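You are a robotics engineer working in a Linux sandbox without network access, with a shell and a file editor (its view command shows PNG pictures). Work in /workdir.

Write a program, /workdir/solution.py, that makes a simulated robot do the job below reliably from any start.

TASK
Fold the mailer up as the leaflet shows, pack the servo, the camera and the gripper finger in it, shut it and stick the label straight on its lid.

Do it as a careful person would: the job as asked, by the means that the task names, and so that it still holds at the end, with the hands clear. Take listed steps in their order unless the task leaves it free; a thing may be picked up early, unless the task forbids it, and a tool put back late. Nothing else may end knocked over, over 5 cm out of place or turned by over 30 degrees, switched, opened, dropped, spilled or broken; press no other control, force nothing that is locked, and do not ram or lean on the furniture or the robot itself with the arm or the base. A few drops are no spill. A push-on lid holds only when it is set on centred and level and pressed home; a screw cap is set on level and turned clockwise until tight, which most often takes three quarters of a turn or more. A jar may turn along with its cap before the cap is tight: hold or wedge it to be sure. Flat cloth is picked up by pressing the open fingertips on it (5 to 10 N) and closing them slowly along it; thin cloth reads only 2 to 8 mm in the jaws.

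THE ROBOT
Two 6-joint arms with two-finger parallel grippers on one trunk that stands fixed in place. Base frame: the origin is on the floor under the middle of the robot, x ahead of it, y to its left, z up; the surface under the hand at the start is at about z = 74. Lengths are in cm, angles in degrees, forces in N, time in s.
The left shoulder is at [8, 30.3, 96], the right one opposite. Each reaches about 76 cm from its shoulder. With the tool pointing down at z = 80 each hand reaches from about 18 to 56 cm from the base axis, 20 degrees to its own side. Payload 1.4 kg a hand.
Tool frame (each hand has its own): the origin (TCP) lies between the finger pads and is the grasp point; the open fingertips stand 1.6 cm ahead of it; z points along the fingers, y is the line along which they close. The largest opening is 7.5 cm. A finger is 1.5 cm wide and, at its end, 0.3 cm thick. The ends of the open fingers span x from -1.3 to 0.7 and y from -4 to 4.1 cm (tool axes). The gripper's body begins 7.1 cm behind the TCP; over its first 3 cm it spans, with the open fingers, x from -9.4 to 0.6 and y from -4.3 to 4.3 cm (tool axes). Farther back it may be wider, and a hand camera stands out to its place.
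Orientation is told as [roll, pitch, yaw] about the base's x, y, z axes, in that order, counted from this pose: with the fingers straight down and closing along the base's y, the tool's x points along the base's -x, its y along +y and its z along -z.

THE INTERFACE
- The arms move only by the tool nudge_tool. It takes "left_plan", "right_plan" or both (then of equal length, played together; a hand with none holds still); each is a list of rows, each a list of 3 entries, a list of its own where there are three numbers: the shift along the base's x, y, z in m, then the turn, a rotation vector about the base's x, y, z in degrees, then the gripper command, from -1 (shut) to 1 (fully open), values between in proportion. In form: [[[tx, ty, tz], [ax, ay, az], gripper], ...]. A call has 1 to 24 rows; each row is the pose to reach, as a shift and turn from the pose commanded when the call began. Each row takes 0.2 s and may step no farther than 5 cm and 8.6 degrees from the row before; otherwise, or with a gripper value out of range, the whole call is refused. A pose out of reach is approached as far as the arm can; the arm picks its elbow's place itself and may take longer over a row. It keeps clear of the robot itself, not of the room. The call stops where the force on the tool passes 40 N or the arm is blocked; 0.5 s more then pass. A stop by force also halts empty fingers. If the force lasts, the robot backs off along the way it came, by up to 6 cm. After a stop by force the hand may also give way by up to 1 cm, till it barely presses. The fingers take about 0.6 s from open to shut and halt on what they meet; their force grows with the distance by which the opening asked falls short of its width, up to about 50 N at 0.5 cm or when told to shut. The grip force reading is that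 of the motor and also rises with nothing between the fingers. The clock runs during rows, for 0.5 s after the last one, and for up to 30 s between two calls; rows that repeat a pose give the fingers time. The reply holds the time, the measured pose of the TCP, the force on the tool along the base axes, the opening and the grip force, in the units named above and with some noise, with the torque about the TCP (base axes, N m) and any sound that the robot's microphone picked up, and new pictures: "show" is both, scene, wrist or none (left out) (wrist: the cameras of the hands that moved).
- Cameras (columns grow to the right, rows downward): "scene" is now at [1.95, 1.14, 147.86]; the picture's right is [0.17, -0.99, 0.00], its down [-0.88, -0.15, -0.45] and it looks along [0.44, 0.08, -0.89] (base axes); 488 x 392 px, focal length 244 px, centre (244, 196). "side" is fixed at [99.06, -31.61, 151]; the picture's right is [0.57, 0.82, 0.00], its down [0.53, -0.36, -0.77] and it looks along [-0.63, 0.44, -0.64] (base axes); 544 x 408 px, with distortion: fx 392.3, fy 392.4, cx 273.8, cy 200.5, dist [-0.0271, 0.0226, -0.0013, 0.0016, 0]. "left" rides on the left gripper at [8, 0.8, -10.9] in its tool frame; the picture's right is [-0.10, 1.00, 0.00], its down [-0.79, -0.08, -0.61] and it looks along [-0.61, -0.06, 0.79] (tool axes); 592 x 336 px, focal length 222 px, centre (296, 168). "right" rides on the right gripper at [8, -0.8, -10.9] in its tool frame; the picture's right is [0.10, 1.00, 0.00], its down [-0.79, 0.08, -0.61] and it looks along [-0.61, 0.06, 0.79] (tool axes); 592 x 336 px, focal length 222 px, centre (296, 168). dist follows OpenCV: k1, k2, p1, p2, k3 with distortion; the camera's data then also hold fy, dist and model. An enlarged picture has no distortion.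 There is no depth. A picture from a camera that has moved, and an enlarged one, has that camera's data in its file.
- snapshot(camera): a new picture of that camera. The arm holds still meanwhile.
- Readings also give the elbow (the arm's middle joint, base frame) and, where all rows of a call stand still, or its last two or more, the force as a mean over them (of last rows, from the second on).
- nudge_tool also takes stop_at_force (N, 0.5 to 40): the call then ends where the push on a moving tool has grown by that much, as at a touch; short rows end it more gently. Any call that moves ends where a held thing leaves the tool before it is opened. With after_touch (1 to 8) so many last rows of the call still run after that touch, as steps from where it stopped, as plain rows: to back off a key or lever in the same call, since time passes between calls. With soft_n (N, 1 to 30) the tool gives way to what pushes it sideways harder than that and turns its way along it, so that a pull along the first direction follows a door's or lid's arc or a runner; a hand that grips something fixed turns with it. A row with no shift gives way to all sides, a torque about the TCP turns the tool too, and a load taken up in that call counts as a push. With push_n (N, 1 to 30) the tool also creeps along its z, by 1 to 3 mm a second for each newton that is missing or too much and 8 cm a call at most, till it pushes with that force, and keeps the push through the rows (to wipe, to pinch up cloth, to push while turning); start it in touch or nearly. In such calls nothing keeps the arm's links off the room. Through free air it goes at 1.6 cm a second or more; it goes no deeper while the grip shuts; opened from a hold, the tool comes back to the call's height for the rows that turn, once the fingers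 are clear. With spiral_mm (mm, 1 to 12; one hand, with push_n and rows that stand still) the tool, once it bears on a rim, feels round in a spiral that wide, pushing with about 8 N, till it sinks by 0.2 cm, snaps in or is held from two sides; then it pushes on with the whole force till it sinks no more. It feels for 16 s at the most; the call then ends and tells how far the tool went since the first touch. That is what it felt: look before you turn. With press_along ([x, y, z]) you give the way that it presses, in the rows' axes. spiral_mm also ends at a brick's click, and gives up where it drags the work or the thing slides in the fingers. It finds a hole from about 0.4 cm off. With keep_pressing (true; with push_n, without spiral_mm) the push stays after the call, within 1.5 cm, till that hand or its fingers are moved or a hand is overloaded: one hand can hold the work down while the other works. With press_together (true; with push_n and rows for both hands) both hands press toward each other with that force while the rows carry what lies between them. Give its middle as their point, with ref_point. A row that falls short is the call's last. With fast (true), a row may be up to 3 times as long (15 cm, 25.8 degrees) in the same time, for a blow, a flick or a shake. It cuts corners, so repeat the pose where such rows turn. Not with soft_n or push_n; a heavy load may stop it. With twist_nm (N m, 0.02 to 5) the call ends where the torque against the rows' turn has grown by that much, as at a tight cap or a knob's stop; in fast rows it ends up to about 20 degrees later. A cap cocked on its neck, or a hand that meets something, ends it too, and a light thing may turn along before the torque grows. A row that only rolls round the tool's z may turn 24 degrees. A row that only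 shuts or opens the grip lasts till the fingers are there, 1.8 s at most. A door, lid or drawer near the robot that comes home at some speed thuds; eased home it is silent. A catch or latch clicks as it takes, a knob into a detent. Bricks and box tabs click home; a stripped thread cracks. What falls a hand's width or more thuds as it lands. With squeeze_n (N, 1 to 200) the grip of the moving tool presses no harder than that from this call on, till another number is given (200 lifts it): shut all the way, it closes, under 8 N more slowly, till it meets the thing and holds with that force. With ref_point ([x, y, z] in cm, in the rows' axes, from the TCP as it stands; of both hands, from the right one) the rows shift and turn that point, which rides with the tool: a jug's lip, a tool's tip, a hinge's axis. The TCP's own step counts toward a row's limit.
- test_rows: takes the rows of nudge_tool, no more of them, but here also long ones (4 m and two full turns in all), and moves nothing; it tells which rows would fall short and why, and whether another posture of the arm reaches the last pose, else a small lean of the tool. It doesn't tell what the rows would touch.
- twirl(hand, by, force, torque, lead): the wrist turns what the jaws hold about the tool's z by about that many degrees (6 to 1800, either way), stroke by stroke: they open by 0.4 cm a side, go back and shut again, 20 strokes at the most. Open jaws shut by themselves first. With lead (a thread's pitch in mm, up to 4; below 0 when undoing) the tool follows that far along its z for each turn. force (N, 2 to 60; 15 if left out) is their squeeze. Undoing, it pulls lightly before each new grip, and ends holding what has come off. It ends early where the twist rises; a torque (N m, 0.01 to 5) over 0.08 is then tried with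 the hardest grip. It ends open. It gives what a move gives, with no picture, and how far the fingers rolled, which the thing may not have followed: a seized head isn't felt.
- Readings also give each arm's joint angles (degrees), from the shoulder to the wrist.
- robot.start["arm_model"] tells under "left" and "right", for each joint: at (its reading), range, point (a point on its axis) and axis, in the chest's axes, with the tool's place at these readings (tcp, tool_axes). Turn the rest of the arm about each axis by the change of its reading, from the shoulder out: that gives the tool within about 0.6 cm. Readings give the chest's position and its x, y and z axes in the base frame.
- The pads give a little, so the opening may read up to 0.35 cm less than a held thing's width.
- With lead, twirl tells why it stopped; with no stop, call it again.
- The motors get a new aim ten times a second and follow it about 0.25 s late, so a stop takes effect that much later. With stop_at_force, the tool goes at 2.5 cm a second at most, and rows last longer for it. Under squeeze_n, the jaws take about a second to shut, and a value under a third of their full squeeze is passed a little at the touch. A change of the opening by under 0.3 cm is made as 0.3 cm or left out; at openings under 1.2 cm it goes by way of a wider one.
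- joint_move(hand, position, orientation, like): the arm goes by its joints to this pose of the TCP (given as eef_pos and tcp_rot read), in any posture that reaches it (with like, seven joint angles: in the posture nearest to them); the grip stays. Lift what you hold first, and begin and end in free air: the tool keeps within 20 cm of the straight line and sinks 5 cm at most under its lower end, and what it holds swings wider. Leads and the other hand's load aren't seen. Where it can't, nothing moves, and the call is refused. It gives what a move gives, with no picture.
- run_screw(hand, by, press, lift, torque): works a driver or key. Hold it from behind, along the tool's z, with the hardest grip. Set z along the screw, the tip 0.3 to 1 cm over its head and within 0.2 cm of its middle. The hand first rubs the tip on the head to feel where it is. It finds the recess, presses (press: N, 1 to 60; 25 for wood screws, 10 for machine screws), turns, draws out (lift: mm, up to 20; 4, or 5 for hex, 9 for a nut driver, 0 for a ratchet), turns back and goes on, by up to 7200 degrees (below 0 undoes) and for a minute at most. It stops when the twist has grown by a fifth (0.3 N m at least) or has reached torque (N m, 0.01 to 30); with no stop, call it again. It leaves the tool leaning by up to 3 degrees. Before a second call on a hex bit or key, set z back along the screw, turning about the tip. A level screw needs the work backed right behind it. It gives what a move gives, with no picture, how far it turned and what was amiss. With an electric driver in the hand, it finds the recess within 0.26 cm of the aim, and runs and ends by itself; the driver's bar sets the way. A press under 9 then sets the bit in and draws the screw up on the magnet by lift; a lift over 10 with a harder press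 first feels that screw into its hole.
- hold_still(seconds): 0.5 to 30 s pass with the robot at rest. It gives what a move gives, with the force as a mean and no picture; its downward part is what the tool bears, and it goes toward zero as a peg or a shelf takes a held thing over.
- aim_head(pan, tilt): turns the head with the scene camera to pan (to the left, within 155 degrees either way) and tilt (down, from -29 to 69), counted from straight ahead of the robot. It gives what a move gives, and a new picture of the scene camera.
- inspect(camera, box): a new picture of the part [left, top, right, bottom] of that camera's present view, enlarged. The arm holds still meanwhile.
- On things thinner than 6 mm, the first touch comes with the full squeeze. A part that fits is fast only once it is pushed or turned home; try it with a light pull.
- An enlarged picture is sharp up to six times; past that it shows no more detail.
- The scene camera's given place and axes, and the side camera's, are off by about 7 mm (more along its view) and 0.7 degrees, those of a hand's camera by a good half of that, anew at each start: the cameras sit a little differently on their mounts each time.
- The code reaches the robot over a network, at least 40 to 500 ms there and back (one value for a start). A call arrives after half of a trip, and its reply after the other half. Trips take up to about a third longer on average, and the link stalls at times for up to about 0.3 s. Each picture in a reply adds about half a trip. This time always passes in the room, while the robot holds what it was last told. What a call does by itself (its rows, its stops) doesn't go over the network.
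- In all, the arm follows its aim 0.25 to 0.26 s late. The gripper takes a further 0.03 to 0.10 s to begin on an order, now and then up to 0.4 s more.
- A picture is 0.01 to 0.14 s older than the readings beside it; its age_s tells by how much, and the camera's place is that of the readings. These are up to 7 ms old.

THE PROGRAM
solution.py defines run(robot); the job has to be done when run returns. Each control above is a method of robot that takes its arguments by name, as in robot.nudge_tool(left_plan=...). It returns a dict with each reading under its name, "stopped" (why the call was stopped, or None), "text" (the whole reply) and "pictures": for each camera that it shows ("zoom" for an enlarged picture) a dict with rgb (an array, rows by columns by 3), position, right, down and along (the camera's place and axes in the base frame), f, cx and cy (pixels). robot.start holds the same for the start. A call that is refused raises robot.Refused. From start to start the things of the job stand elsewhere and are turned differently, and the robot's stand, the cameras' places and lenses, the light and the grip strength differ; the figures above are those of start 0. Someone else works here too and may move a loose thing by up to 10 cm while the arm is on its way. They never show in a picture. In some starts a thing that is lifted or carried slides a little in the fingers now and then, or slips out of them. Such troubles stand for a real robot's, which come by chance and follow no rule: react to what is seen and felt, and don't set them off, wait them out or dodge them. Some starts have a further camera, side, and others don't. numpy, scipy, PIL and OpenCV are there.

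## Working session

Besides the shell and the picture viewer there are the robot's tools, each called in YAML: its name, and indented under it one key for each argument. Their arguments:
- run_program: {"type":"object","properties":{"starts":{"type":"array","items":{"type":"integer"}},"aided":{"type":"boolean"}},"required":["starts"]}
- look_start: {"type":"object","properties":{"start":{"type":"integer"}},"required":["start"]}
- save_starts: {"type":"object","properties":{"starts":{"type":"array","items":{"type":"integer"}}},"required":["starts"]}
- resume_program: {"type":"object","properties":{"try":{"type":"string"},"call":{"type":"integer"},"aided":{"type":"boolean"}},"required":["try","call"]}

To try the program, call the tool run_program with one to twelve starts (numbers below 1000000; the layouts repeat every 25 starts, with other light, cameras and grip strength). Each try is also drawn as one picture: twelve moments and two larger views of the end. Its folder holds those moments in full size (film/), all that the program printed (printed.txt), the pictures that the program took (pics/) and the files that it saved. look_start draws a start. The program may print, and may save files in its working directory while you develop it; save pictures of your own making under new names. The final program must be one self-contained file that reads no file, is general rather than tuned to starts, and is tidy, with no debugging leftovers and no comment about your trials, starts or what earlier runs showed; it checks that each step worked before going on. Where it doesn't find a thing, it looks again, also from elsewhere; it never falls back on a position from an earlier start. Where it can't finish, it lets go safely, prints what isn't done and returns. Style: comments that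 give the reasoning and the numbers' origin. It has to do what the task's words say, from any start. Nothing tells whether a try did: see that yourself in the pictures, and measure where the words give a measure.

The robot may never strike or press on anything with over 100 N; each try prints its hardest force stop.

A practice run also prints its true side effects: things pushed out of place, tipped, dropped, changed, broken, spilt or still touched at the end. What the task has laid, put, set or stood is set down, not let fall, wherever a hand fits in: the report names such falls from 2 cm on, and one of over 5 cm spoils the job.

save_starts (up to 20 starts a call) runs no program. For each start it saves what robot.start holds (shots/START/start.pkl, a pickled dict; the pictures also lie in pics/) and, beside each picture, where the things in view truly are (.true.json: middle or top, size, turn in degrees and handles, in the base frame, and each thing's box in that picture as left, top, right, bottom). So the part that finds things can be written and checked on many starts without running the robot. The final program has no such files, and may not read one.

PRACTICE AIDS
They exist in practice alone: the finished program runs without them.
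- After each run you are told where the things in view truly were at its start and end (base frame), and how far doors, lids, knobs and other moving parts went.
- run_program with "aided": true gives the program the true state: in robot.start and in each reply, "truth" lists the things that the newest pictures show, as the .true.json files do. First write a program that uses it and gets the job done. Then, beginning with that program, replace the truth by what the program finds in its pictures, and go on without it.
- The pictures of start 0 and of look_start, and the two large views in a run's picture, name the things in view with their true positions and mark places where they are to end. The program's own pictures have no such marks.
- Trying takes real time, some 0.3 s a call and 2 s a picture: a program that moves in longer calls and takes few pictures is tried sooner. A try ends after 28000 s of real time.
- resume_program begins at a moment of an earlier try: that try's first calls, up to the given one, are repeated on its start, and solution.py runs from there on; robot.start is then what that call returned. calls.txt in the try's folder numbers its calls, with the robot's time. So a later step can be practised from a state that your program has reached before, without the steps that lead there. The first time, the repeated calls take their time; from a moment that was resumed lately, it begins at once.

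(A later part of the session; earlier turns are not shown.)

```bash
cd /workdir/src; cat p3.py p4.py
```

```text
# ---------------------------------------------------------------- looking and keeping clear

ROOM = Chart((0, -80), (100, 80), 0.5)
AHEAD = flat(39, 0, -90)     # the mailer's frame when it lies straight before the robot
PLATE = 15.5                 # the robot's own base plate reaches this far ahead, and this high


def hand_points(gap):
    """Points on a hand's fingers, body, camera and wrist, in the tool's frame."""
    points = [(x, s * (gap / 2 + np.interp(z, [-7.1, 1.6], [1.8, 0.3])), z)
              for s in (-1, 1) for z in np.arange(1.6, -7.1, -1)
              for x in np.linspace(np.interp(z, [-4.5, -3.4, 1.6], [-9.4, -5, -0.6]), 0.65, 5)]
    points += itertools.product(np.linspace(-9.4, 0.6, 5), (-4.3, 0, 4.3), (-7.1, -10.1))
    points += itertools.product((6.3, 10.3), (-2.9, 2.9), (-10.5, -14.5))
    points += itertools.product((-7.9, -0.9), (-3.5, 3.5), (-15, -20))
    return np.array(points)


def footprint(frame, outlines, margin=0):
    """The cells of ROOM under outlines that are given in `frame`."""
    image = np.zeros(ROOM.shape, np.uint8)
    for outline in outlines:
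        paint(image, ROOM.pixel(apply(frame, raised(outline, 0))))
    return grown(image, round(margin / ROOM.cell)) > 0


class Bench:
    """The robot at its table: where things are, and where a hand may go."""

    def __init__(self, robot):
        self.arms = Arms(robot)
        self.mount = {camera: np.eye(4) for camera in HANDS + ('scene',)}
        self.overview = None             # the scene camera's last whole picture
        self.M, self.folds = None, {}    # the mailer's frame and how far its creases are bent
        self.spares = {}                 # the frames of the spares
        self.label = None                # the label's frame on its feeder
        self.edge = None                 # x of the table's front edge
        self.fixtures = np.zeros(ROOM.shape)

    def at(self, *arguments, **more):
        return aim(self.M, *arguments, **more)

    def go(self, **paths):
        return self.arms.go(**paths)

    def both(self, make, waypoints, **how):
        waypoints = list(waypoints)
        return self.go(**{h: [make(h, *w) for w in waypoints] for h in HANDS}, **how)

    def park(self, *hands, gap=0):
        """Out of the scene camera's sight of the table."""
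        self.go(**{h: aim(AHEAD, [SIDE[h] * 38, -14, 26], lean(h, 0, 8, 10), gap) for h in hands or HANDS},
                step=4.5, swing=8)

    def view(self, camera, picture):
        view = View(picture)
        view.T = view.given @ self.mount[camera]
        if camera in HANDS:
            view.T = self.arms.correction(camera) @ view.T
        return view

    def snap(self, camera):
        return self.view(camera, self.arms.call('snapshot', camera=camera)['pictures'][camera])

    def turn_head(self, pan, tilt):
        self.overview = self.view('scene', self.arms.call('aim_head', pan=pan, tilt=tilt)['pictures']['scene'])

    def zoom(self, points, margin):
        """An enlarged picture of the scene camera with `margin` cm around these points."""
        view, points = self.overview, np.atleast_2d(points)
        pixels = view.project(points, view.given @ self.mount['scene'])
        size = np.array(view.red.shape[::-1])
        spare = margin * view.f / norm(points.mean(0) - view.T[:3, 3])
        low, high = pixels.min(0) - spare, pixels.max(0) + spare
        span = size * np.clip(((high - low) / size).max(), 1 / 6, 1)
        corner = np.clip((low + high - span) / 2, 0, size - span)
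        box_in_view = np.r_[corner, corner + span].astype(int).tolist()
        return self.view('scene', self.arms.call('inspect', camera='scene', box=box_in_view)['pictures']['zoom'])

    def mailer_view(self):
        return self.zoom(carried(folded(self.M, self.folds), EDGE_PANEL, EDGE_POINT), 7)

    def look(self, loose=None):
        """Measures the mailer's place and the creases in `loose` (name: lowest, highest angle).

        Tells whether the mailer lies elsewhere than was thought.
        """
        loose = loose or {}
        view = self.mailer_view()
        seeds = [self.M]
        for reach in (13, 30):
            score, rough = spot_mailer(view, self.M, self.folds, range(-32, 33, 4), reach)
            if score > 0.5 and max(np.divide(apart(rough, self.M), (1.2, 5))) > 1:
                seeds.append(rough)
            fits = [fit_mailer(view, M, likeliest_folds(view, M, self.folds, loose), loose) for M in seeds]
            M, folds, count = max(fits, key=lambda fit: fit[2])
            if count >= 30:
                moved = max(np.divide(apart(M, self.M), (0.7, 3))) > 1
                self.M, self.folds = M, folds
                return moved
            view = self.snap('scene')
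        raise Failed('the mailer is not where it was')

    def approach(self, make, loose=None, **how):
        """Goes to the hovering aims that `make` gives, and follows if the mailer was moved meanwhile."""
        for _ in range(3):
            self.go(**make(), **how)
            if not self.look(loose):
                return

    def find_blank(self):
        """Looks for the flat blank, turning the head if it is not in plain sight."""
        for pan, tilt in ((0, 62), (-20, 58), (20, 58)):
            self.turn_head(pan, tilt)
            score, self.M = spot_mailer(self.overview, flat(45, 0, 0), {}, range(0, 360, 4), 35)
            if score > 1:
                view = self.mailer_view()
                self.M, _, count = fit_mailer(view, self.M, {}, reaches=(16, 8, 4, 2.5))
                if count >= 40:
                    return view
        raise Failed('the mailer is not to be seen')

    def calibrate(self, station=None, touches=()):
        """Learns where hands and cameras truly are from pictures of the flat blank, taken around `station`."""
        # Five poses near those of the work that differ in every joint: u, v, z, out, near, roll.
        poses = ((20, -6, 16, 0, 0, 25), (18, 0, 13, 14, 0, 90), (23, 6, 19, -8, 15, 105),
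                 (15, -3, 14, 25, 28, 35), (23, 0, 20, -8, 0, 60))
        self.park(gap=7.5)
        self.find_blank()
        if station is None:
            # The hands keep to the blank's side of the table, but clear of the leaflet and the feeder.
            station = flat(39, np.clip(self.M[1, 3], -4, 4), -90)
        shots = []
        for u, v, z, *attitude in poses:
            reply = self.go(**{h: aim(station, [SIDE[h] * u, v, z], lean(h, *attitude), 7.5) for h in HANDS},
                            step=4.5, swing=8, hold=1, options=dict(show='wrist'))
            shots += [(h, self.arms.angles(h), self.arms.read(h), self.arms.gap(h), View(reply['pictures'][h]))
                      for h in HANDS]
        before = self.M
        self.park()
        scene = self.find_blank()
        if max(np.divide(apart(before, self.M), (0.4, 1.5))) > 1:
            raise Failed('the mailer was moved while the cameras measured it')
        chains, mount, M, counts = fit_robot(self.arms.model, scene, shots, touches, self.M)
        if min(sum(counts[1::2]), sum(counts[2::2])) < 150:
            raise Failed('the hands\' cameras do not agree on the mailer\'s outline')
        self.arms.chain, self.mount, self.M = chains, mount, flat(*place(M))
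        self.overview.T = self.overview.given @ mount['scene']
        for h in HANDS:
            self.arms.aim[h] = Aim(self.arms.true(h), 0)

    def find_spare(self, name, around=None):
        """Looks for a spare with the scene camera, then with the left hand's from several places."""
        areas = [(around - 14, around + 14)] if around is not None else []
        areas += [(vec(16, y - 32), vec(68, y + 32)) for y in (31, -10)]
        found = []
        for low, high in areas:
            corners = raised(box(low[0], high[0], low[1], high[1]), TABLE)
            found.append(spot_spare(self.zoom(corners, 0), name, low, high))
            if found[-1][0] > SURE:
                break
        guess = place(max(found, key=lambda f: f[0])[1])
        # Up to x = 44 the hand stays clear of the leaflet.
        for x, y in ((np.clip(guess[0] - 3, 22, 44), guess[1]), (34, 42), (34, 15), (30, -5)):
            if max(score for score, _ in found) > SURE:
                break
            above = aim(flat(x, y, -90), [0, 0, 16], lean('left'), 7.5)
            if self.fits('left', [above], self.heights(2, ())):
                self.go(left=above, step=4.5, swing=8, hold=1)
                found.append(spot_spare(self.snap('left'), name, (14, y - 25), (68, y + 25)))
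                self.park('left')
        score, frame = max(found, key=lambda f: f[0])
        if score < LIKELY:
            raise Failed(f'the {name} is not to be seen')
        self.spares[name] = frame

    def find_label(self):
        """Looks for the label on its feeder, and then again with the head turned toward it."""
        for pan in (0, -15, -30):
            if pan:
                self.park('right')
                self.turn_head(pan, 62)
            score, frame = spot_label(self.snap('scene'), (15, -70), (80, 20))
            frame, share = fit_label(self.zoom(frame[:3, 3], 10), frame, 0.003)
            if pan:
                self.turn_head(0, 62)
            if score > 1.3 and share > 0.5:
                self.label = frame
                return
        raise Failed('the label is not to be seen')

    def survey(self):
        """Finds the spares, the label, the table's front edge and all that stands fixed on it."""
        view = self.overview
        colour = view.from_above(ROOM)
        table = cv2.morphologyEx(colour['table'].astype(np.uint8), cv2.MORPH_OPEN, np.ones((5, 5)))
        self.edge = np.percentile([row.argmax() for row in table if row.any()], 30) * ROOM.cell
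        other = ~colour['table'] & ~footprint(self.M, OUTLINES, 1.5)
        self.find_label()
        for name in SPARES:
            self.find_spare(name)
            other &= ~footprint(self.spares[name], [disc(0, 0, 6.5)])
        feeder = np.vstack([apply(self.label, raised(FEEDER, z)) for z in (0, TABLE - LABEL_LEVEL)])
        for points in [feeder] + [apply(self.arms.true(h), hand_points(0)) for h in HANDS]:
            hidden = view.on_level(view.project(points), TABLE)[:, :2].astype(np.float32)
            other &= ~footprint(np.eye(4), [cv2.convexHull(hidden)[:, 0]], 2.5)
        self.raise_fixtures(cv2.morphologyEx(other.astype(np.uint8), cv2.MORPH_OPEN, np.ones((7, 7))))

    def raise_fixtures(self, solid):
        """Takes all that is not table to rise from its near edge as the leaflet does, by 1.35 in 1."""
        for i in range(1, ROOM.shape[1]):
            self.fixtures[:, i] = solid[:, i] * (self.fixtures[:, i - 1] + 1.35 * ROOM.cell)
        self.fixtures[:, :int((self.edge + 2) / ROOM.cell)] = 0
        self.fixtures[:, :int(PLATE / ROOM.cell)] = PLATE

    def heights(self, margin, spares=SPARES, mailer=True, slack=0):
        """How high things stand over each cell of ROOM: each widened by `margin`, the fixtures lowered by `slack`."""
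        heights = np.maximum(self.fixtures - slack, (LABEL_LEVEL - TABLE) * footprint(self.label, [FEEDER, LABEL]))
        for name in spares:
            heights = np.maximum(heights, SPARE_HEIGHT * footprint(self.spares[name], SPARES[name]['outline']))
        for T, outline in zip(folded(self.M, self.folds), OUTLINES) if mailer else ():
            top = apply(T, raised(outline, 0))[:, 2].max() - TABLE
            if top > 1:
                heights = np.maximum(heights, top * footprint(T, [outline]))
        return grown(heights, round(margin / ROOM.cell))

    def from_shoulder(self, hand, point):
        return point[:2] - self.arms.chain[hand].point[0, :2]

    def reaches(self, hand, goal):
        """Whether the arm gets there from its usual posture with 6 degrees left in each joint."""
        chain = self.arms.chain[hand]
        start = aim(AHEAD, [SIDE[hand] * 22, 0, 10], lean(hand, 0, 10), 0).T
        q = chain.at
        for share in (0, 0.35, 0.7, 1):
            q, reached = chain.solve(between(start, goal.T, share), q, 25 if share == 1 else 5)
        return reached and np.abs(q[:, None] - chain.range).min() > 6

    def fits(self, hand, goals, heights):
        """Whether the hand is clear of all things at these aims, and reaches them."""
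        for goal in goals:
            points = apply(goal.T, hand_points(goal.gap))
            under = ROOM.at(heights, points)
            if (points[:, 2] - TABLE < np.where(under > 0, under + 0.3, -0.3)).any():
                return False
        return all(self.reaches(hand, goal) for goal in goals)


# ---------------------------------------------------------------- handling the spares

# Where each spare is packed: its u, and the ways to hold it as (turned about, lean, v of the
# fingertips). With these leans the wide side of the fingers just passes the back wall and
# their straight side the front wall, and each spare stays 2 cm clear of the tuck flap's way.
# At the steepest lean the gripper's body sinks below the side walls, so that spare goes in the middle.
BERTHS = {'servo': (-4.8, [(0, 22, -1.2), (180, 29, -0.1), (0, 29, -0.2), (0, 16, -2), (180, 36, 1.4)]),
          'camera': (5, [(about_face, n, v) for n, v in ((22, -1.2), (29, -0.2), (16, -2)) for about_face in (0, 180)]),
          'gripper finger': (0.2, [(0, 20, -1.6), (0, 15, -2), (180, 43, 3)])}
OVER_WALL = 11       # the walls are 7.1 high, and a spare that tips in the fingers hangs 3.5 lower
GRIP_LEVEL = 0.45    # of the fingertips over what the spare lies on


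def grip_frame(name, frame, about_face):
    """A frame at the place to grip a spare, with v along its length."""
    return frame @ flat(*SPARES[name]['grips'][about_face // 180], about_face - 90, 0)


def over(frame, near, gap, z=0, v=0, push=0):
    """The left hand z above the grip at `frame`."""
    return aim(frame, [0, v, GRIP_LEVEL + z], lean('left', 0, near), gap, [0, 0, -push])


class Carrier(Bench):
    """Takes up spares with the left hand and sets them down."""

    held = None    # the spare in the left hand: its name, where it was gripped and the hand's lean

    def grips(self, name, frame, ways, slack=0):
        """Those of the ways (turned about, lean, ...) in which the hand gets at a spare at `frame`."""
        heights = self.heights(0.5, set(self.spares) - {name}, slack=slack)
        gap = SPARES[name]['width'] + 3.2
        for way in ways:
            G = grip_frame(name, frame, way[0])
            if self.fits('left', [over(G, way[1], gap), over(G, way[1], gap, 7)], heights):
                yield way

    def packing_grip(self, name, frame):
        return next(self.grips(name, frame, BERTHS[name][1]), None)

    def take(self, name, way, wary=True):
        """Grips a spare and lifts it 3.5 cm; False if it lies elsewhere than was thought."""
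        about_face, near = way[:2]
        first, width = self.spares[name], SPARES[name]['width']

        def hover(z, gap=width + 3.2):
            return over(grip_frame(name, self.spares[name], about_face), near, gap, z)

        def still_there():
            was = self.spares[name]
            score, seen = spot_spare(self.snap('left'), name, was[:2, 3] - 9, was[:2, 3] + 9)
            if score > SURE and apart(seen, was)[0] < 2:
                # The hand's own camera tells the place better, but it sees the spare's length foreshortened.
                along, across, _ = apply(inv(first), seen[:3, 3])
                self.spares[name] = first @ pose([along / 2, across, 0])
            return not wary or score > 1.5 and apart(seen, was)[0] < 2

        self.go(left=[hover(13), hover(7)], step=4.5, swing=8, hold=1)
        if still_there():
            self.go(left=hover(2.8), hold=1)
            if still_there():
                self.go(left=hover(0), step=1, trim=0.8)
                self.go(left=hover(0, 0), hold=5, trim=0.3, options=dict(squeeze_n=30))
                if 1.2 < self.arms.gap('left') < width + 1:
                    self.held = name, grip_frame(name, self.spares[name], about_face), near
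                    self.carry(hover(3.5, 0), step=1.5)
                    return True
                self.go(left=hover(0), hold=2, options=dict(squeeze_n=200))
        self.go(left=hover(13))
        self.park('left')
        self.find_spare(name, first[:2, 3])
        return wary and apart(first, self.spares[name])[0] < 1 and self.take(name, way, wary=False)

    def carry(self, path, **how):
        self.go(left=path, carrying=True, **how)
        if self.arms.gap('left') < 1.2:
            raise Dropped(f'the {self.held[0]} slipped out')

    def set_down(self, G, near):
        """Lowers what is held till it bears on the ground, lets go and rises."""
        self.carry(over(G, near, 0, 1.5), step=2)
        self.carry(over(G, near, 0, 0, push=3), step=0.5, trim=0.8, hold=1)
        gap = self.arms.gap('left') + 1.1
        self.go(left=over(G, near, gap), hold=2, trim=0.01, options=dict(squeeze_n=200))
        self.held = None
        self.go(left=over(G, near, gap, 3), step=1.5)
        return gap

    def put_back(self):
        """Returns a spare that is still in the hand to where it was taken."""
        if self.held and self.arms.gap('left') > 1.2:
            _, G, near = self.held
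            now = self.arms.aim['left']
            level = max(3.5, OVER_WALL * (norm(now.T[:2, 3] - self.M[:2, 3]) < 15))
            self.carry([now.but(max(0, TABLE + 2 + level - now.T[2, 3]) * Z), over(G, near, 0, level)])
            self.set_down(G, near)
        self.held = None

    def set_aside(self, name, keep_out):
        """Moves a spare to the nearest free place outside `keep_out` where it can be taken for packing."""
        taken = (self.heights(1.5, set(self.spares) - {name}) > 0) | keep_out | footprint(self.M, OUTLINES, 2)
        others = [frame[:3, 3] for other, frame in self.spares.items() if other != name]
        # Beyond y = 22 the hand stays clear of the wings of the upright lid.
        spots = [flat(x, y, yaw) for x in np.arange(max(self.edge + 6, 29), 60, 2) for y in range(22, 62, 2)
                 for yaw in (0, 30, -30) if min(norm(vec(x, y, TABLE) - p) for p in others) > 8]
        spots = [F for F in spots if not (taken & footprint(F, SPARES[name]['outline'], 0.5)).any()]
        spots.sort(key=lambda F: apart(F, self.spares[name])[0] + 0.2 * abs(place(F)[2]) + 0.5 * abs(F[0, 3] - 42))
        ways = [(about_face, near) for near in (20, 8, -5, 33, -17, -27, 41) for about_face in (0, 180)]
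        # Where a spare lies hard by the leaflet, the fingers may brush that.
        for way in itertools.chain(*(self.grips(name, self.spares[name], ways, slack) for slack in (0, 2, 4))):
            for spot in spots[:60]:
                spot = spot @ flat(0, 0, way[0], 0)
                if any(self.grips(name, spot, [way])) and self.packing_grip(name, spot):
                    if self.take(name, way):
                        G = grip_frame(name, spot, way[0])
                        self.carry(over(G, way[1], 0, 3.5), swing=8)
                        gap = self.set_down(G, way[1])
                        self.spares[name] = spot
                        self.go(left=over(G, way[1], gap, 12), step=4.5)
                    return
        raise Failed(f'there is no way to move the {name} aside')


# ---------------------------------------------------------------- laying the blank straight

HUB = vec(0, 4.5, 0)    # the blank needs the least room when it turns about this point


class Dragger(Carrier):
    """Slides the flat blank under two pressing fingertips to where both hands can fold it."""

    work = fold_place = None

    def choose_work_place(self):
        """Straight before the robot, as far aside as the feeder and the leaflet demand.

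        The finger that lifts the front wall needs 16 cm of table before the floor's middle;
        once that wall is up, 9.2 cm do. The hands reach 31 cm to each side.
        """
        blocked = self.heights(0.5, (), mailer=False) > 0

        def best(x):
            # The farther away the blank lies, the more the left hand, which holds it, needs it on its side.
            liked = np.clip(self.M[1, 3], -2 + 0.8 * max(0, x - 40), 2 + 0.4 * max(0, x - 40))

            def cost(W):
                room = footprint(W, OUTLINES + [box(-31, 31, -2, 10), box(-27.5, 27.5, -14, 10)])
                return (room & blocked)[:, int(self.edge / ROOM.cell):].sum() + abs(W[1, 3] - liked)

            return min((flat(x, y, -90) for y in range(-4, 12)), key=cost)

        self.work, self.fold_place = best(max(40, self.edge + 16)), best(max(38.5, self.edge + 9.2))

    def route(self):
        """Frames from the blank to the work place, by the detour that passes things best."""
        blocked = self.heights(1.5, (), mailer=False) > 0
        spares = [footprint(frame, SPARES[name]['outline'], 1.5) for name, frame in self.spares.items()]
        start, end = apply(self.M, HUB), apply(self.work, HUB)
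        twist = wrap(place(self.work)[2] - place(self.M)[2])
        routes = []
        for angle in (twist, twist - 360 * np.sign(twist)) if abs(twist) > 110 else (twist,):
            for detour in itertools.product(range(-9, 10, 3), range(-15, 16, 3), [0]):
                count = int(max(abs(angle) / 5, (norm(end - start) + 2 * norm(detour)) / 2, 2))
                frames = []
                for share in np.linspace(0, 1, count + 1):
                    hub = start + share * (end - start) + np.array(detour) * min(1, 4 * share, 4 - 4 * share)
                    frames.append(flat(*hub[:2], place(self.M)[2] + share * angle) @ pose(-HUB))
                points = np.vstack([apply(F, EDGE_POINT[::2]) for F in frames[1:]])
                hubs = np.array([apply(F, HUB)[0] for F in frames])
                # The hub must stay well on the table and within the hands' reach.
                stray = np.clip(self.edge + 12 - hubs, 0, None).max() + np.clip(hubs - 54, 0, None).max()
                cost = (3 * ROOM.at(blocked, points).sum() + 12 * sum(ROOM.at(s, points).any() for s in spares)
                        + 20 * stray + 1.5 * norm(detour) + abs(angle) / 6)
                routes.append((cost, frames))
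        return min(routes, key=lambda route: route[0])[1]

    def pressing(self, hand, frame, point, z=0, push=(0, 0, 0)):
        """Shut fingertips on a point of the blank, leaning toward the shoulder as the distance asks."""
        spot = apply(frame, point)
        away = self.from_shoulder(hand, spot)
        radial = flat(*spot[:2], heading(away) - 90)
        tilt = np.clip(12 + 2.4 * (norm(away) - 46), 12, 39)
        return aim(radial, [0, 0, CARD + z], lean(hand, 0, tilt), 0, radial[:3, :3].T @ push)

    def holds(self, frames, heights):
        """Two points on the card, far apart, that the hands can follow through these frames."""
        middle = frames[len(frames) // 2]
        card = grown((~footprint(middle, OUTLINES, 0.5)).astype(np.uint8), 4) == 0
        hub = apply(middle, HUB)
        options = itertools.product((0, 4, 8), (13, 11, 9.5), (0, 20, -20, 40, -40))
        for pull, half, slant in sorted(options, key=lambda o: o[0] - 2 * o[1] + abs(o[2]) / 8):
            centre = hub + pull * unit(vec(36, 0, TABLE) - hub + 1e-3 * U)
            spots = {h: centre + SIDE[h] * half * vec(sin(slant), -cos(slant), 0) for h in HANDS}
            points = {h: apply(inv(middle), spot) for h, spot in spots.items()}
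            goals = {h: [self.pressing(h, F, points[h]) for F in (frames[0], middle, frames[-1])] for h in HANDS}
            gaps = [cdist(apply(a.T, hand_points(0)), apply(b.T, hand_points(0))).min() for a, b in zip(*goals.values())]
            if (all(ROOM.at(card, spot) for spot in spots.values()) and min(gaps) > 4
                    and all(goal.T[0, 3] > self.edge + 2 for h in HANDS for goal in goals[h])
                    and all(self.fits(h, goals[h], heights) for h in HANDS)):
                return points
        return None

    def stroke(self, route):
        """Drags the blank along the route, by up to 70 degrees."""
        heights = self.heights(1, mailer=False)
        count = max(i for i in range(len(route)) if abs(wrap(place(route[1])[2] - place(route[0])[2])) * i <= 70)
        while (points := self.holds(route[:count + 1], heights)) is None:
            count = int(count * 0.7)
            if not count:
                raise Failed('the hands find no hold on the blank')
        self.go(**{h: [self.pressing(h, self.M, points[h], z) for z in (13, 3)] for h in HANDS}, step=4.5, swing=8)
        before = self.M
        if not (self.look() and apart(before, self.M)[0] > 2):
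            # 4 N on each finger grip the card; its drag on the table is about 0.6 of that.
            self.go(**{h: self.pressing(h, route[0], points[h], 0, -4 * Z) for h in HANDS}, step=0.8)
            paths = {h: [self.pressing(h, F, p, 0, 2.4 * unit(apply(F, p) - apply(last, p) + 1e-6) - 4 * Z)
                         for last, F in zip(route, route[1:count + 1])] for h, p in points.items()}
            self.go(**paths, step=2.4, ramp=5, hold=1)
            self.M = route[count]
        self.go(**{h: [self.pressing(h, self.M, points[h], z) for z in (0.3, 11)] for h in HANDS}, step=4, ramp=5)

    def lay_straight(self):
        self.choose_work_place()
        zone = np.any([footprint(F, OUTLINES + [box(-29, 29, -2, 4)], 1.5) for F in (self.work, self.fold_place)], 0)
        for _ in range(14):
            # What is left then is made up when both hands hold the blank by its inner walls.
            there = max(np.divide(apart(self.M, self.work), (3, 8))) < 1
            route = [self.M] if there else self.route()
            swept = np.any([zone] + [footprint(F, OUTLINES, 1) for F in route], 0)
            in_way = [n for n, F in self.spares.items() if (footprint(F, SPARES[n]['outline']) & swept).any()]
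            if in_way:
                self.set_aside(max(in_way, key=lambda n: self.spares[n][1, 3]), swept)
            elif there:
                return
            else:
                self.stroke(route)
                self.look()
        raise Failed('the blank does not come to the work place')

    def calibrate_in_place(self):
        """Measures anew where the work is done; touching the blank tells the hands' height best."""
        def finger(hand, u, v, z, push=0):
            return self.at([SIDE[hand] * u, v, CARD + z], lean(hand, 8), 0, [0, 0, -push])

        touches = []
        self.approach(lambda: {h: finger(h, 21, 0, 12) for h in HANDS}, step=4.5, swing=8)
        for spot in ((21, 0), (12.5, 1), (12, -7.5)):
            self.both(finger, [(*spot, 3), (*spot, 1.3)], step=4)
            self.both(finger, [(*spot, 0), (*spot, 0, 5)], step=0.5, hold=1)
            touches += [(h, self.arms.angles(h), self.arms.read(h)) for h in HANDS]
            self.both(finger, [(*spot, 0.3), (*spot, 3)], ramp=5)
        self.both(finger, [(16, -6, 13)], step=4.5)
        self.calibrate(self.work, touches)
```

```bash
cd /workdir; python3 /tmp/seat.py 115 | cut -c1-250; cat /tmp/seat.py
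```

```text
222 r 32 M 38.3,9.1,0.2,-89 B 91 | 83,89,47/122:1.7 83,89,70/110:0.9 83,89,70/110:0.9 83,89,70/110:0.9 83,89,70/110:0.9 83,89,70/110:0.9 83,89,70/110:0.9 83,89,70/110:0.9 83,89,70/110:0.9 83,89,70/110:0.9 83,89,70/110:0.9 83,89,70/110:0.9 83,89,70/11
222 r 28 M 38.7,9.2,0.2,-88 B 91 | 83,90,73/98:1.7 83,90,73/104:1.3 83,90,69/111:0.9 83,90,69/111:0.9 83,90,69/111:0.9 83,90,69/111:0.9 83,90,69/111:0.9 83,90,69/111:0.9 83,90,69/111:0.9 83,90,69/111:0.9 83,90,69/111:0.9 83,90,69/111:0.9 83,90,69/111
222 l 7 M 39.0,9.2,0.1,-88 B 91 | 88,90,50/121:1.6 88,90,91/89:0.9![-0.1,-0.4,0.1|-1,-7,20] 88,90,91/89:0.9 88,90,91/89:0.9 88,90,91/89:0.9 88,90,91/89:1.2 88,90,91/89:2.5
228 r 16 M 38.8,2.0,0.1,-91 B 90 | 84,90,44/124:1.7 84,90,64/116:0.9 84,90,64/116:0.9 84,90,64/116:0.9 84,90,69/111:0.9 84,90,69/111:0.9 84,90,69/111:0.9 84,90,75/105:0.9 84,90,75/105:0.9 84,90,75/105:0.9 84,90,82/99:0.9![0.1,-0.4,0.2|2,-3,20] 84,90,
228 l 7 M 38.8,2.0,0.1,-91 B 90 | 88,90,42/126:1.7 88,90,91/90:0.9![-0.1,-0.3,0.2|-1,-4,16] 88,90,91/90:0.9 88,90,91/90:0.9 88,90,91/90:0.9 88,90,91/90:1.2 88,90,91/90:2.5
233 r 10 M 38.3,-3.4,0.1,-92 B 91 | 85,90,74/99:1.6 85,90,70/104:1.4 85,90,70/110:1.0 85,90,70/110:1.0 85,90,90/90:1.0![0.3,0.1,0.1|1,-1,15] 85,90,90/90:0.9 85,90,90/90:1.0 85,90,90/90:0.9 85,90,90/90:1.4 85,90,90/90:2.5
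233 l 7 M 38.3,-3.4,0.1,-92 B 91 | 88,90,44/126:1.6 88,90,90/90:0.9![-0.1,-0.6,0.1|-2,-8,21] 88,90,90/90:0.9 88,90,90/90:0.9 88,90,90/90:0.9 88,90,90/90:1.2 88,90,90/90:2.5
237 r 32 M 38.6,-1.8,0.1,-93 B 90 | 84,90,53/117:1.7 84,90,70/110:0.9 84,90,70/110:0.9 84,90,70/110:0.9 84,90,70/110:0.9 84,90,70/110:0.9 84,90,70/110:0.9 84,90,70/110:0.9 84,90,70/110:0.9 84,90,70/110:0.9 84,90,70/110:0.9 84,90,70/110:0.9 84,90,70/1
237 r 32 M 38.6,-1.8,0.1,-93 B 90 | 84,90,73/98:1.7 84,90,70/105:1.3 84,90,70/111:0.9 84,90,70/111:0.9 84,90,70/111:0.9 84,90,70/111:0.9 84,90,70/111:0.9 84,90,70/111:0.9 84,90,70/111:0.9 84,90,70/111:0.9 84,90,70/111:0.9 84,90,70/111:0.9 84,90,70/11
237 r 13 M 38.6,-1.8,0.1,-93 B 90 | 84,88,73/100:1.7 84,88,73/100:1.4 84,88,69/109:1.0 84,88,69/109:0.9 84,88,73/109:0.9 84,88,73/109:0.9 84,88,73/109:0.9 84,88,81/99:0.9![0.3,-0.5,0|2,-5,18] 84,88,81/99:0.9 84,88,81/99:0.9 84,88,91/90:0.9 84,88,91/9
237 l 32 M 39.2,-2.1,0.3,-95,t2 B 90 | 88,90,42/126:1.7 88,90,61/119:0.9 88,90,61/119:0.9 88,90,61/119:0.9 88,90,61/119:0.9 88,90,61/119:0.9 88,90,61/119:0.9 88,90,61/119:0.9 88,90,61/119:0.9 88,90,61/119:0.9 88,90,61/119:0.9 88,90,61/119:0.9 88,90,6
237 l 9 M 39.2,-1.9,0.1,-95 B 90 | 88,90,74/98:1.7 88,90,71/102:1.4 88,90,71/102:1.4 88,90,71/102:1.3 88,90,71/111:0.9 88,90,80/100:0.9![-0.3,-0.5,-0.3|0,-5,28] 88,90,91/90:0.9 88,90,91/90:1.3 88,90,91/90:2.5
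239 r 16 M 38.8,0.3,0.2,-90 B 90 | 85,90,46/123:1.7 85,90,66/113:0.9 85,90,66/113:0.9 85,90,66/113:0.9 85,90,70/110:0.9 85,90,70/110:0.9 85,90,70/110:0.9 85,90,70/110:0.9 85,90,70/110:0.9 85,90,70/110:0.9 85,90,83/97:0.9![0,-0.2,0.1|1,-4,18] 85,90,83
239 l 7 M 39.1,0.4,0.1,-90 B 90 | 88,90,41/129:1.7 88,90,91/90:0.9![-0.1,-0.3,0.1|-1,-3,17] 88,90,91/90:0.9 88,90,91/90:0.9 88,90,91/90:0.9 88,90,91/90:1.3 88,90,91/90:2.5
241 r 7 M 39.4,-0.1,0.2,-92 B 90 | 83,90,45/123:1.7 83,90,85/95:0.9![0.1,-0.5,0|2,-7,22] 83,90,85/95:0.9 83,90,85/95:0.9 83,90,90/90:0.9 83,90,90/90:1.3 83,90,90/90:2.5
241 l 7 M 39.3,-0.1,0.1,-92 B 90 | 88,90,40/128:1.7 88,90,91/90:0.9![0,-0.6,-0.2|-1,-4,16] 88,90,91/90:0.9 88,90,91/90:0.9 88,90,91/90:0.9 88,90,91/90:1.3 88,90,91/90:2.5
250 r 32 M 37.8,11.2,0.1,-89 B 91 | 83,90,50/120:1.6 83,90,61/120:0.8 83,90,61/120:0.8 83,90,61/120:0.9 83,90,61/117:0.9 83,90,61/117:0.9 83,90,64/117:0.9 83,90,64/117:0.9 83,90,64/117:0.9 83,90,64/114:0.9 83,90,68/114:0.9 83,90,68/114:0.9 83,90,68/1
250 l 10 M 38.3,11.0,0.1,-91 B 91 | 88,90,46/123:1.7 88,90,71/109:0.9 88,90,71/109:0.9 88,90,71/109:0.9 88,90,81/99:0.9![-0.1,-0.2,0.2|0,-3,21] 88,90,81/99:0.9 88,90,81/99:0.9 88,90,85/96:0.9 88,90,91/89:1.2 88,90,91/89:2.5
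256 r 7 M 37.8,-3.4,0.2,-91 B 89 | 85,90,61/110:1.7 85,90,89/91:0.9![0.3,-0.3,0.1|1,-4,18] 85,90,89/91:0.9 85,90,89/91:0.9 85,90,89/91:0.9 85,90,89/91:1.3 85,90,89/91:2.5
256 l 7 M 37.6,-3.0,0.3,-91,t1 B 89 | 88,90,50/119:1.7 88,90,91/90:0.9![-0.2,-0.5,0.2|-1,-5,20] 88,90,91/90:0.9 88,90,91/90:0.9 88,90,91/90:0.9 88,90,91/90:1.4 88,90,91/90:2.5
269 r 19 M 38.9,5.3,0.1,-88 B 90 | 83,90,48/123:1.6 83,90,60/119:0.9 83,90,60/119:0.9 83,90,60/119:0.9 83,90,60/119:0.9 83,90,60/119:0.9 83,90,63/116:0.9 83,90,63/116:0.9 83,90,66/116:0.9 83,90,66/116:0.9 83,90,73/107:0.9 83,90,73/107:0.9 83,90,73/10
269 l 7 M 39.1,5.0,0.1,-89 B 90 | 88,89,44/126:1.6 88,89,91/90:0.9![0,-0.3,0.1|-1,-5,18] 88,89,91/90:0.9 88,89,91/90:0.9 88,89,91/90:1.0 88,89,91/90:1.4 88,89,91/90:2.5
296 r 16 M 39.0,-1.2,0.1,-96 B 90 | 84,89,52/118:1.7 84,89,67/113:0.8 84,89,67/113:0.8 84,89,67/113:0.8 84,89,67/113:0.8 84,89,70/110:0.8 84,89,70/110:0.8 84,89,76/104:0.9 84,89,76/104:0.9 84,89,76/104:0.9 84,89,81/99:0.9![0.1,-0.4,0.1|1,-3,21] 84,89
296 l 32 M 39.5,-1.4,0.3,-97,t1 B 90 | 88,90,43/128:1.7 88,90,61/118:0.8 88,90,61/118:0.8 88,90,61/118:0.8 88,90,61/118:0.8 88,90,61/118:0.8 88,90,61/118:0.8 88,90,61/118:0.8 88,90,61/118:0.8 88,90,61/118:0.8 88,90,61/118:0.8 88,90,61/118:0.8 88,90,6
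296 l 13 M 39.6,-1.8,0.1,-97 B 90 | 88,90,72/100:1.7 88,90,72/104:1.3 88,90,69/107:1.2 88,90,69/107:1.2 88,90,69/109:1.0 88,90,69/109:0.9 88,90,69/109:1.0 88,90,91/90:0.9![-0.2,0.1,0.2|-2,-2,16] 88,90,91/90:0.9 88,90,91/90:0.9 88,90,91/90:0.9 88,90,9
311 r 7 M 38.7,-3.4,0.1,-90 B 90 | 85,88,64/107:1.7 85,88,70/107:1.2 85,88,70/111:0.9 85,88,82/99:0.9![0.5,-0.4,-0.1|0,-4,30] 85,88,91/90:1.0 85,88,91/90:1.3 85,88,91/90:2.4
311 l 7 M 38.9,-3.0,0.2,-90 B 90 | 88,90,41/129:1.7 88,90,91/90:0.9![-0.1,-0.4,-0.1|0,-3,17] 88,90,91/90:0.9 88,90,91/90:0.9 88,90,91/90:1.0 88,90,91/90:1.3 88,90,91/90:2.5
import re,sys,glob,numpy as np
for d in sorted(sum((glob.glob('/workdir/runs/'+a+'_*') for a in sys.argv[1:]),[])):
    L=open(d+'/log.txt').read().split('\n'); st={}; on=None; out=[]
    for l in L:
        for k,a in re.findall(r' ([RL][oti]|B|F|[RL][fb]e)=(-?\d+)',l): st[k]=int(a)
        m=re.findall(r'MAI\(([^)]*)\)',l)
        if m: st['M']=m[0]
        if l.startswith('--- seat'): on=l.split()[-1][0]; S=on.upper(); seq=[]; continue
        if on:
            m=re.search(on+r'\[([^]]*)\] e\[([^]]*)\] F\[([^]]*)\] g([0-9.]+)',l)
            if not m or l.startswith('==='): 
                print(d[-3:],on,len(seq),'M',st['M'],'B',st.get('B'),'|',' '.join(seq[:26])); on=None; continue
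            e=m.group(2).split(',')
            seq.append(f"{st.get('F')},{st.get(S+'o')},{st.get(S+'t')}/{st.get(S+'i')}:{float(m.group(4)):.1f}"+('!' if 'click' in l else '')+(f"[{m.group(2)}|{m.group(3)}]" if 'click' in l and not any('!' in s for s in seq) else ''))
```

```bash
cd /workdir; cat src/harness.py
```

```text
# ======== development harness
import pickle,glob,os,time,traceback,sys
np.set_printoptions(legacy='1.25',suppress=True,precision=1,linewidth=250)
LOG=open('log.txt','w',buffering=1)
def log(*a): LOG.write(' '.join(map(str,a))+'\n')
SHORT={'mailer front wall':'F','mailer back wall':'B','mailer lid':'lid','mailer tuck flap':'flap'}
MINE={'front':'F','back':'B','lid':'lid','flap':'flap'}
for sd in HANDS:
    for a,m,b_ in (('front ear','front ear','fe'),('back ear','back ear','be'),('outer wall','wall','o'),('wall top','rim','t'),('inner wall','inner','i'),('lid wing','wing','w')):
        SHORT[f'mailer {sd} {a}']=MINE[f'{sd} {m}']=sd[0].upper()+b_
class Proxy:
    def __init__(s,robot,n=0): s.robot=robot; s.start=robot.start; s.Refused=robot.Refused; s.n=n; s.truth={}; s.shown={}; s.t=0; s.pics=[]; s.text=''
    def __getattr__(s,name):
        def f(**k):
            r=getattr(s.robot,name)(**k); s.n+=1; s.t=r.get('t',s.t)
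            for t in r.get('truth') or []: s.truth[t['name']]=t
            s.text=s.text*(name=='joint_move')+' '.join(l[:110] for l in r['text'].split('\n') if l and not l.startswith(('t:','left_','right_','chest','head','left joints allow','right joints allow','truth','taken','stops so')) and 'times; it has' not in l and 'Enlarged' not in l)
            for c,p in (r.get('pictures') or {}).items(): s.pics.append((s.n,c,p))
            return r
        return f
    def news(s):
        o=''
        for k,t in s.truth.items():
            if k in SHORT:
                if abs(t['now']-s.shown.get(k,0))>2.5: s.shown[k]=t['now']; o+=f" {SHORT[k]}={t['now']:.0f}"
            elif k in ('mailer','label',*SPARES):
                v=vec(*t['centre'],t['yaw']/4,t['tilt']/4)
                if np.abs(v-s.shown.get(k,0)).max()>0.35: s.shown[k]=v; o+=f" {k[:3].upper()}({v[0]:.1f},{v[1]:.1f},{v[2]-74:.1f},{t['yaw']:.0f}"+(f",t{t['tilt']})" if t['tilt'] else ')')
        return o
def caller():
    return ''
    names=[f.name for f in traceback.extract_stack() if f.name not in ('go','both','against','<lambda>','caller','look','approach','pinch','carry','dev_run','run','<module>','attempt','take_','step')]
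    return names[-1][:14] if names else ''
def _go(self,**k):
    P=self.arms.robot
    try: return Bench.go(self,**k)
    finally:
        o=''; F=self.M if self.M is not None else AHEAD
        for h in HANDS:
            if h in k:
                R=F[:3,:3].T; f=lambda v,p:','.join(f'{x:.{p}f}' for x in v)
                o+=f" {h[0]}[{f(apply(inv(F)@self.arms.true(h),self.arms.aim[h].tip),1)}] e[{f(R@self.arms.miss(h),1)}] F[{f(R@self.arms.force(h),0)}] g{self.arms.gap(h):.2f}"
                a=R@rotvec(self.arms.true(h)[:3,:3]@self.arms.aim[h].T[:3,:3].T)
                if norm(a)>3 and norm(self.arms.aim[h].push)>4: o+=f" a[{f(a,0)}]"
        log(P.n,caller(),o.replace('-0.0','0').replace('0.0','0').replace('-0,','0,').replace('-0]','0]'),P.news(),P.text)
Job.go=_go
def _look(self,loose=None):
    P=self.arms.robot; moved=Bench.look(self,loose); t=P.truth.get('mailer')
    err=place(self.M)-[*t['centre'][:2],t['yaw']] if t else np.zeros(3); err[2]=wrap(err[2])
    log(P.n,'LOOK',place(self.M),'err',err,'n',self.dbg,'moved' if moved else '',{MINE[k]:round(self.folds.get(k,0)) for k in loose or ()} or '')
    return moved
_fit=fit_mailer
def fit_mailer(*a,**k):
    r=_fit(*a,**k); Job.dbg=r[2]; return r
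Job.look=_look
def print(*a):
    log('PRINT',*a); sys.stdout.write(' '.join(map(str,a))+'\n')
for _n in ('roll_inner_wall','seat_inner_wall'):
    def _w(self,hand,_n=_n): log('---',_n,hand); return getattr(Folder,_n)(self,hand)
    setattr(Job,_n,_w)
_lal=Job.look_at_lid
def lal(self):
    r=_lal(self); log('   LID',self.folds['lid'],self.folds['flap'],r); return r
Job.look_at_lid=lal
_spot=spot_spare
def spot_spare(view,name,low,high):
    s,F=_spot(view,name,low,high); t=PROXY.truth.get(name)
    err=place(F)-[*t['centre'][:2],t['yaw']] if t else np.zeros(3); err[2]=wrap(err[2])
    log(PROXY.n,'SPOT',name,f'{s:.2f}',place(F),'err',err); return s,F
_fl=fit_label
def fit_label(view,frame,rise):
    F,s=_fl(view,frame,rise); t=PROXY.truth.get('label')
    log(PROXY.n,'LABEL',f'{s:.2f}',place(F),f'{F[2,3]:.2f}',(t['centre'],t['yaw']) if t else ''); return F,s
_fr=fit_robot
def fit_robot(models,scene,shots,touches,M):
    r=_fr(models,scene,shots,touches,M); log('TOUCH',vec(*[(r[0][h].forward(q)@inv(models[h].forward(q))@T@pose(TIP))[2,3]-74.28 for h,q,T in touches])); t=PROXY.truth.get('mailer')
    log('CAL',place(r[2]),(t['centre'],t['yaw']) if t else '',r[3],{h:models[h].at-r[0][h].at for h in HANDS}); return r
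def dev_run(robot,resume=None,until=None,tries=1,shots=()):
    """resume: (run folder, step number)"""
    global PROXY
    first=(0,0); states={}; key=lambda k:k if isinstance(k,tuple) else (k,0)
    if isinstance(resume,list):
        def off(c):
            st=pickle.load(open(f'/workdir/runs/{c[0]}/states.pkl','rb')); r=pickle.loads(st[key(c[1])][1])['arms']['reply']
            return sum(np.abs(np.subtract(r[k],robot.start[k])).sum() for k in ('left_joint angles','right_joint angles','t'))
        resume=min(resume,key=off); log('RESUME',resume,off(resume))
        if len(resume)>3: until=resume[3]
    if resume:
        states=pickle.load(open(f'/workdir/runs/{resume[0]}/states.pkl','rb')); states={key(k):v for k,v in states.items()}; first=key(resume[1]); n,blob=states[first]; states={k:v for k,v in states.items() if k<=first}
        PROXY=Proxy(robot,n); job=Job.__new__(Job); d=pickle.loads(blob); arms=Arms.__new__(Arms); arms.__dict__=d.pop('arms'); job.__dict__=d; job.arms=arms; arms.robot=PROXY
        if 'left_eef_pos' in robot.start: arms.reply=robot.start
        def rebuild(cls,dd): o=cls.__new__(cls); o.__dict__=dd; return o
        arms.model={h:rebuild(Chain,c) for h,c in arms.model.items()}; arms.chain={h:rebuild(Chain,c) for h,c in arms.chain.items()}; arms.aim={h:rebuild(Aim,c) for h,c in arms.aim.items()}
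        job.overview=job.overview and rebuild(View,job.overview); job.hold={h:rebuild(Aim,c) for h,c in job.hold.items()}
    else: PROXY=Proxy(robot); job=Job(PROXY)
    job.dbg=0
    def keep(i):
        d=dict(job.__dict__); a=dict(job.arms.__dict__); a.pop('robot'); a['reply']={k:v for k,v in a['reply'].items() if k!='pictures'}
        for k in ('model','chain','aim'): a[k]={h:v.__dict__ for h,v in a[k].items()}
        d['arms']=a; d['overview']=job.overview and job.overview.__dict__; d.pop('dbg',0); d['hold']={h:v.__dict__ for h,v in job.hold.items()}
        states[i]=(PROXY.n,pickle.dumps(d)); pickle.dump(states,open('states.pkl','wb'))
    del job.dbg
    if resume and len(resume)>2 and resume[2]:
        log('=== special',time.strftime('%H:%M:%S'))
        try: globals()[resume[2]](job)
        except Exception as e: log(traceback.format_exc()[-700:])
        log('=== end',time.strftime('%H:%M:%S')); return
    try:
        for i,(what,moves) in enumerate(job.steps()):
            if i<first[0]: continue
            if i==until: keep((i,0)); break
            for k in range(tries):
                try:
                    for j,move in enumerate(moves):
                        if k==0 and (i,j)<first: continue
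                        if (i,j) not in states or k==0: keep((i,j))
                        log(f'=== {i},{j} {what} call {PROXY.n} t {PROXY.t:.0f}',time.strftime('%H:%M:%S'))
                        move()
                    break
                except (Failed,robot.Refused) as e:
                    log('FAILED',repr(e)); 
                    if k==tries-1: raise
                    job.back_off()
        log(f'=== end call {PROXY.n} t {PROXY.t:.0f}',time.strftime('%H:%M:%S'))
    except Exception as e:
        log(traceback.format_exc()[-700:] if not isinstance(e,Failed) else ''); print('STOP',repr(e))
    log('STATE',' '.join(f"{SHORT[k]}={t['now']:.0f}" for k,t in PROXY.truth.items() if k in SHORT))
def shot(job,cam='side',margin=13,at=(0,0,4),name=''):
    P=job.arms.robot; pic=P.robot.snapshot(camera=cam)['pictures'][cam]; P.n+=1
    if cam in ('side','scene'):
        v=View(pic); c=v.project(apply(job.M,at)); h,w=pic['rgb'].shape[:2]; r=margin*v.f/norm(apply(job.M,at)-v.T[:3,3])
        b=[c[0]-r,c[1]-r*h/w,c[0]+r,c[1]+r*h/w]; pic=P.inspect(camera=cam,box=[int(max(x,0)) for x in b])['pictures']['zoom']
    cv2.imwrite(f'z{P.n:03d}_{cam}{name}.png',(255*(pic['rgb'][:,:,::-1]/255.)**0.65).astype(np.uint8))
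```

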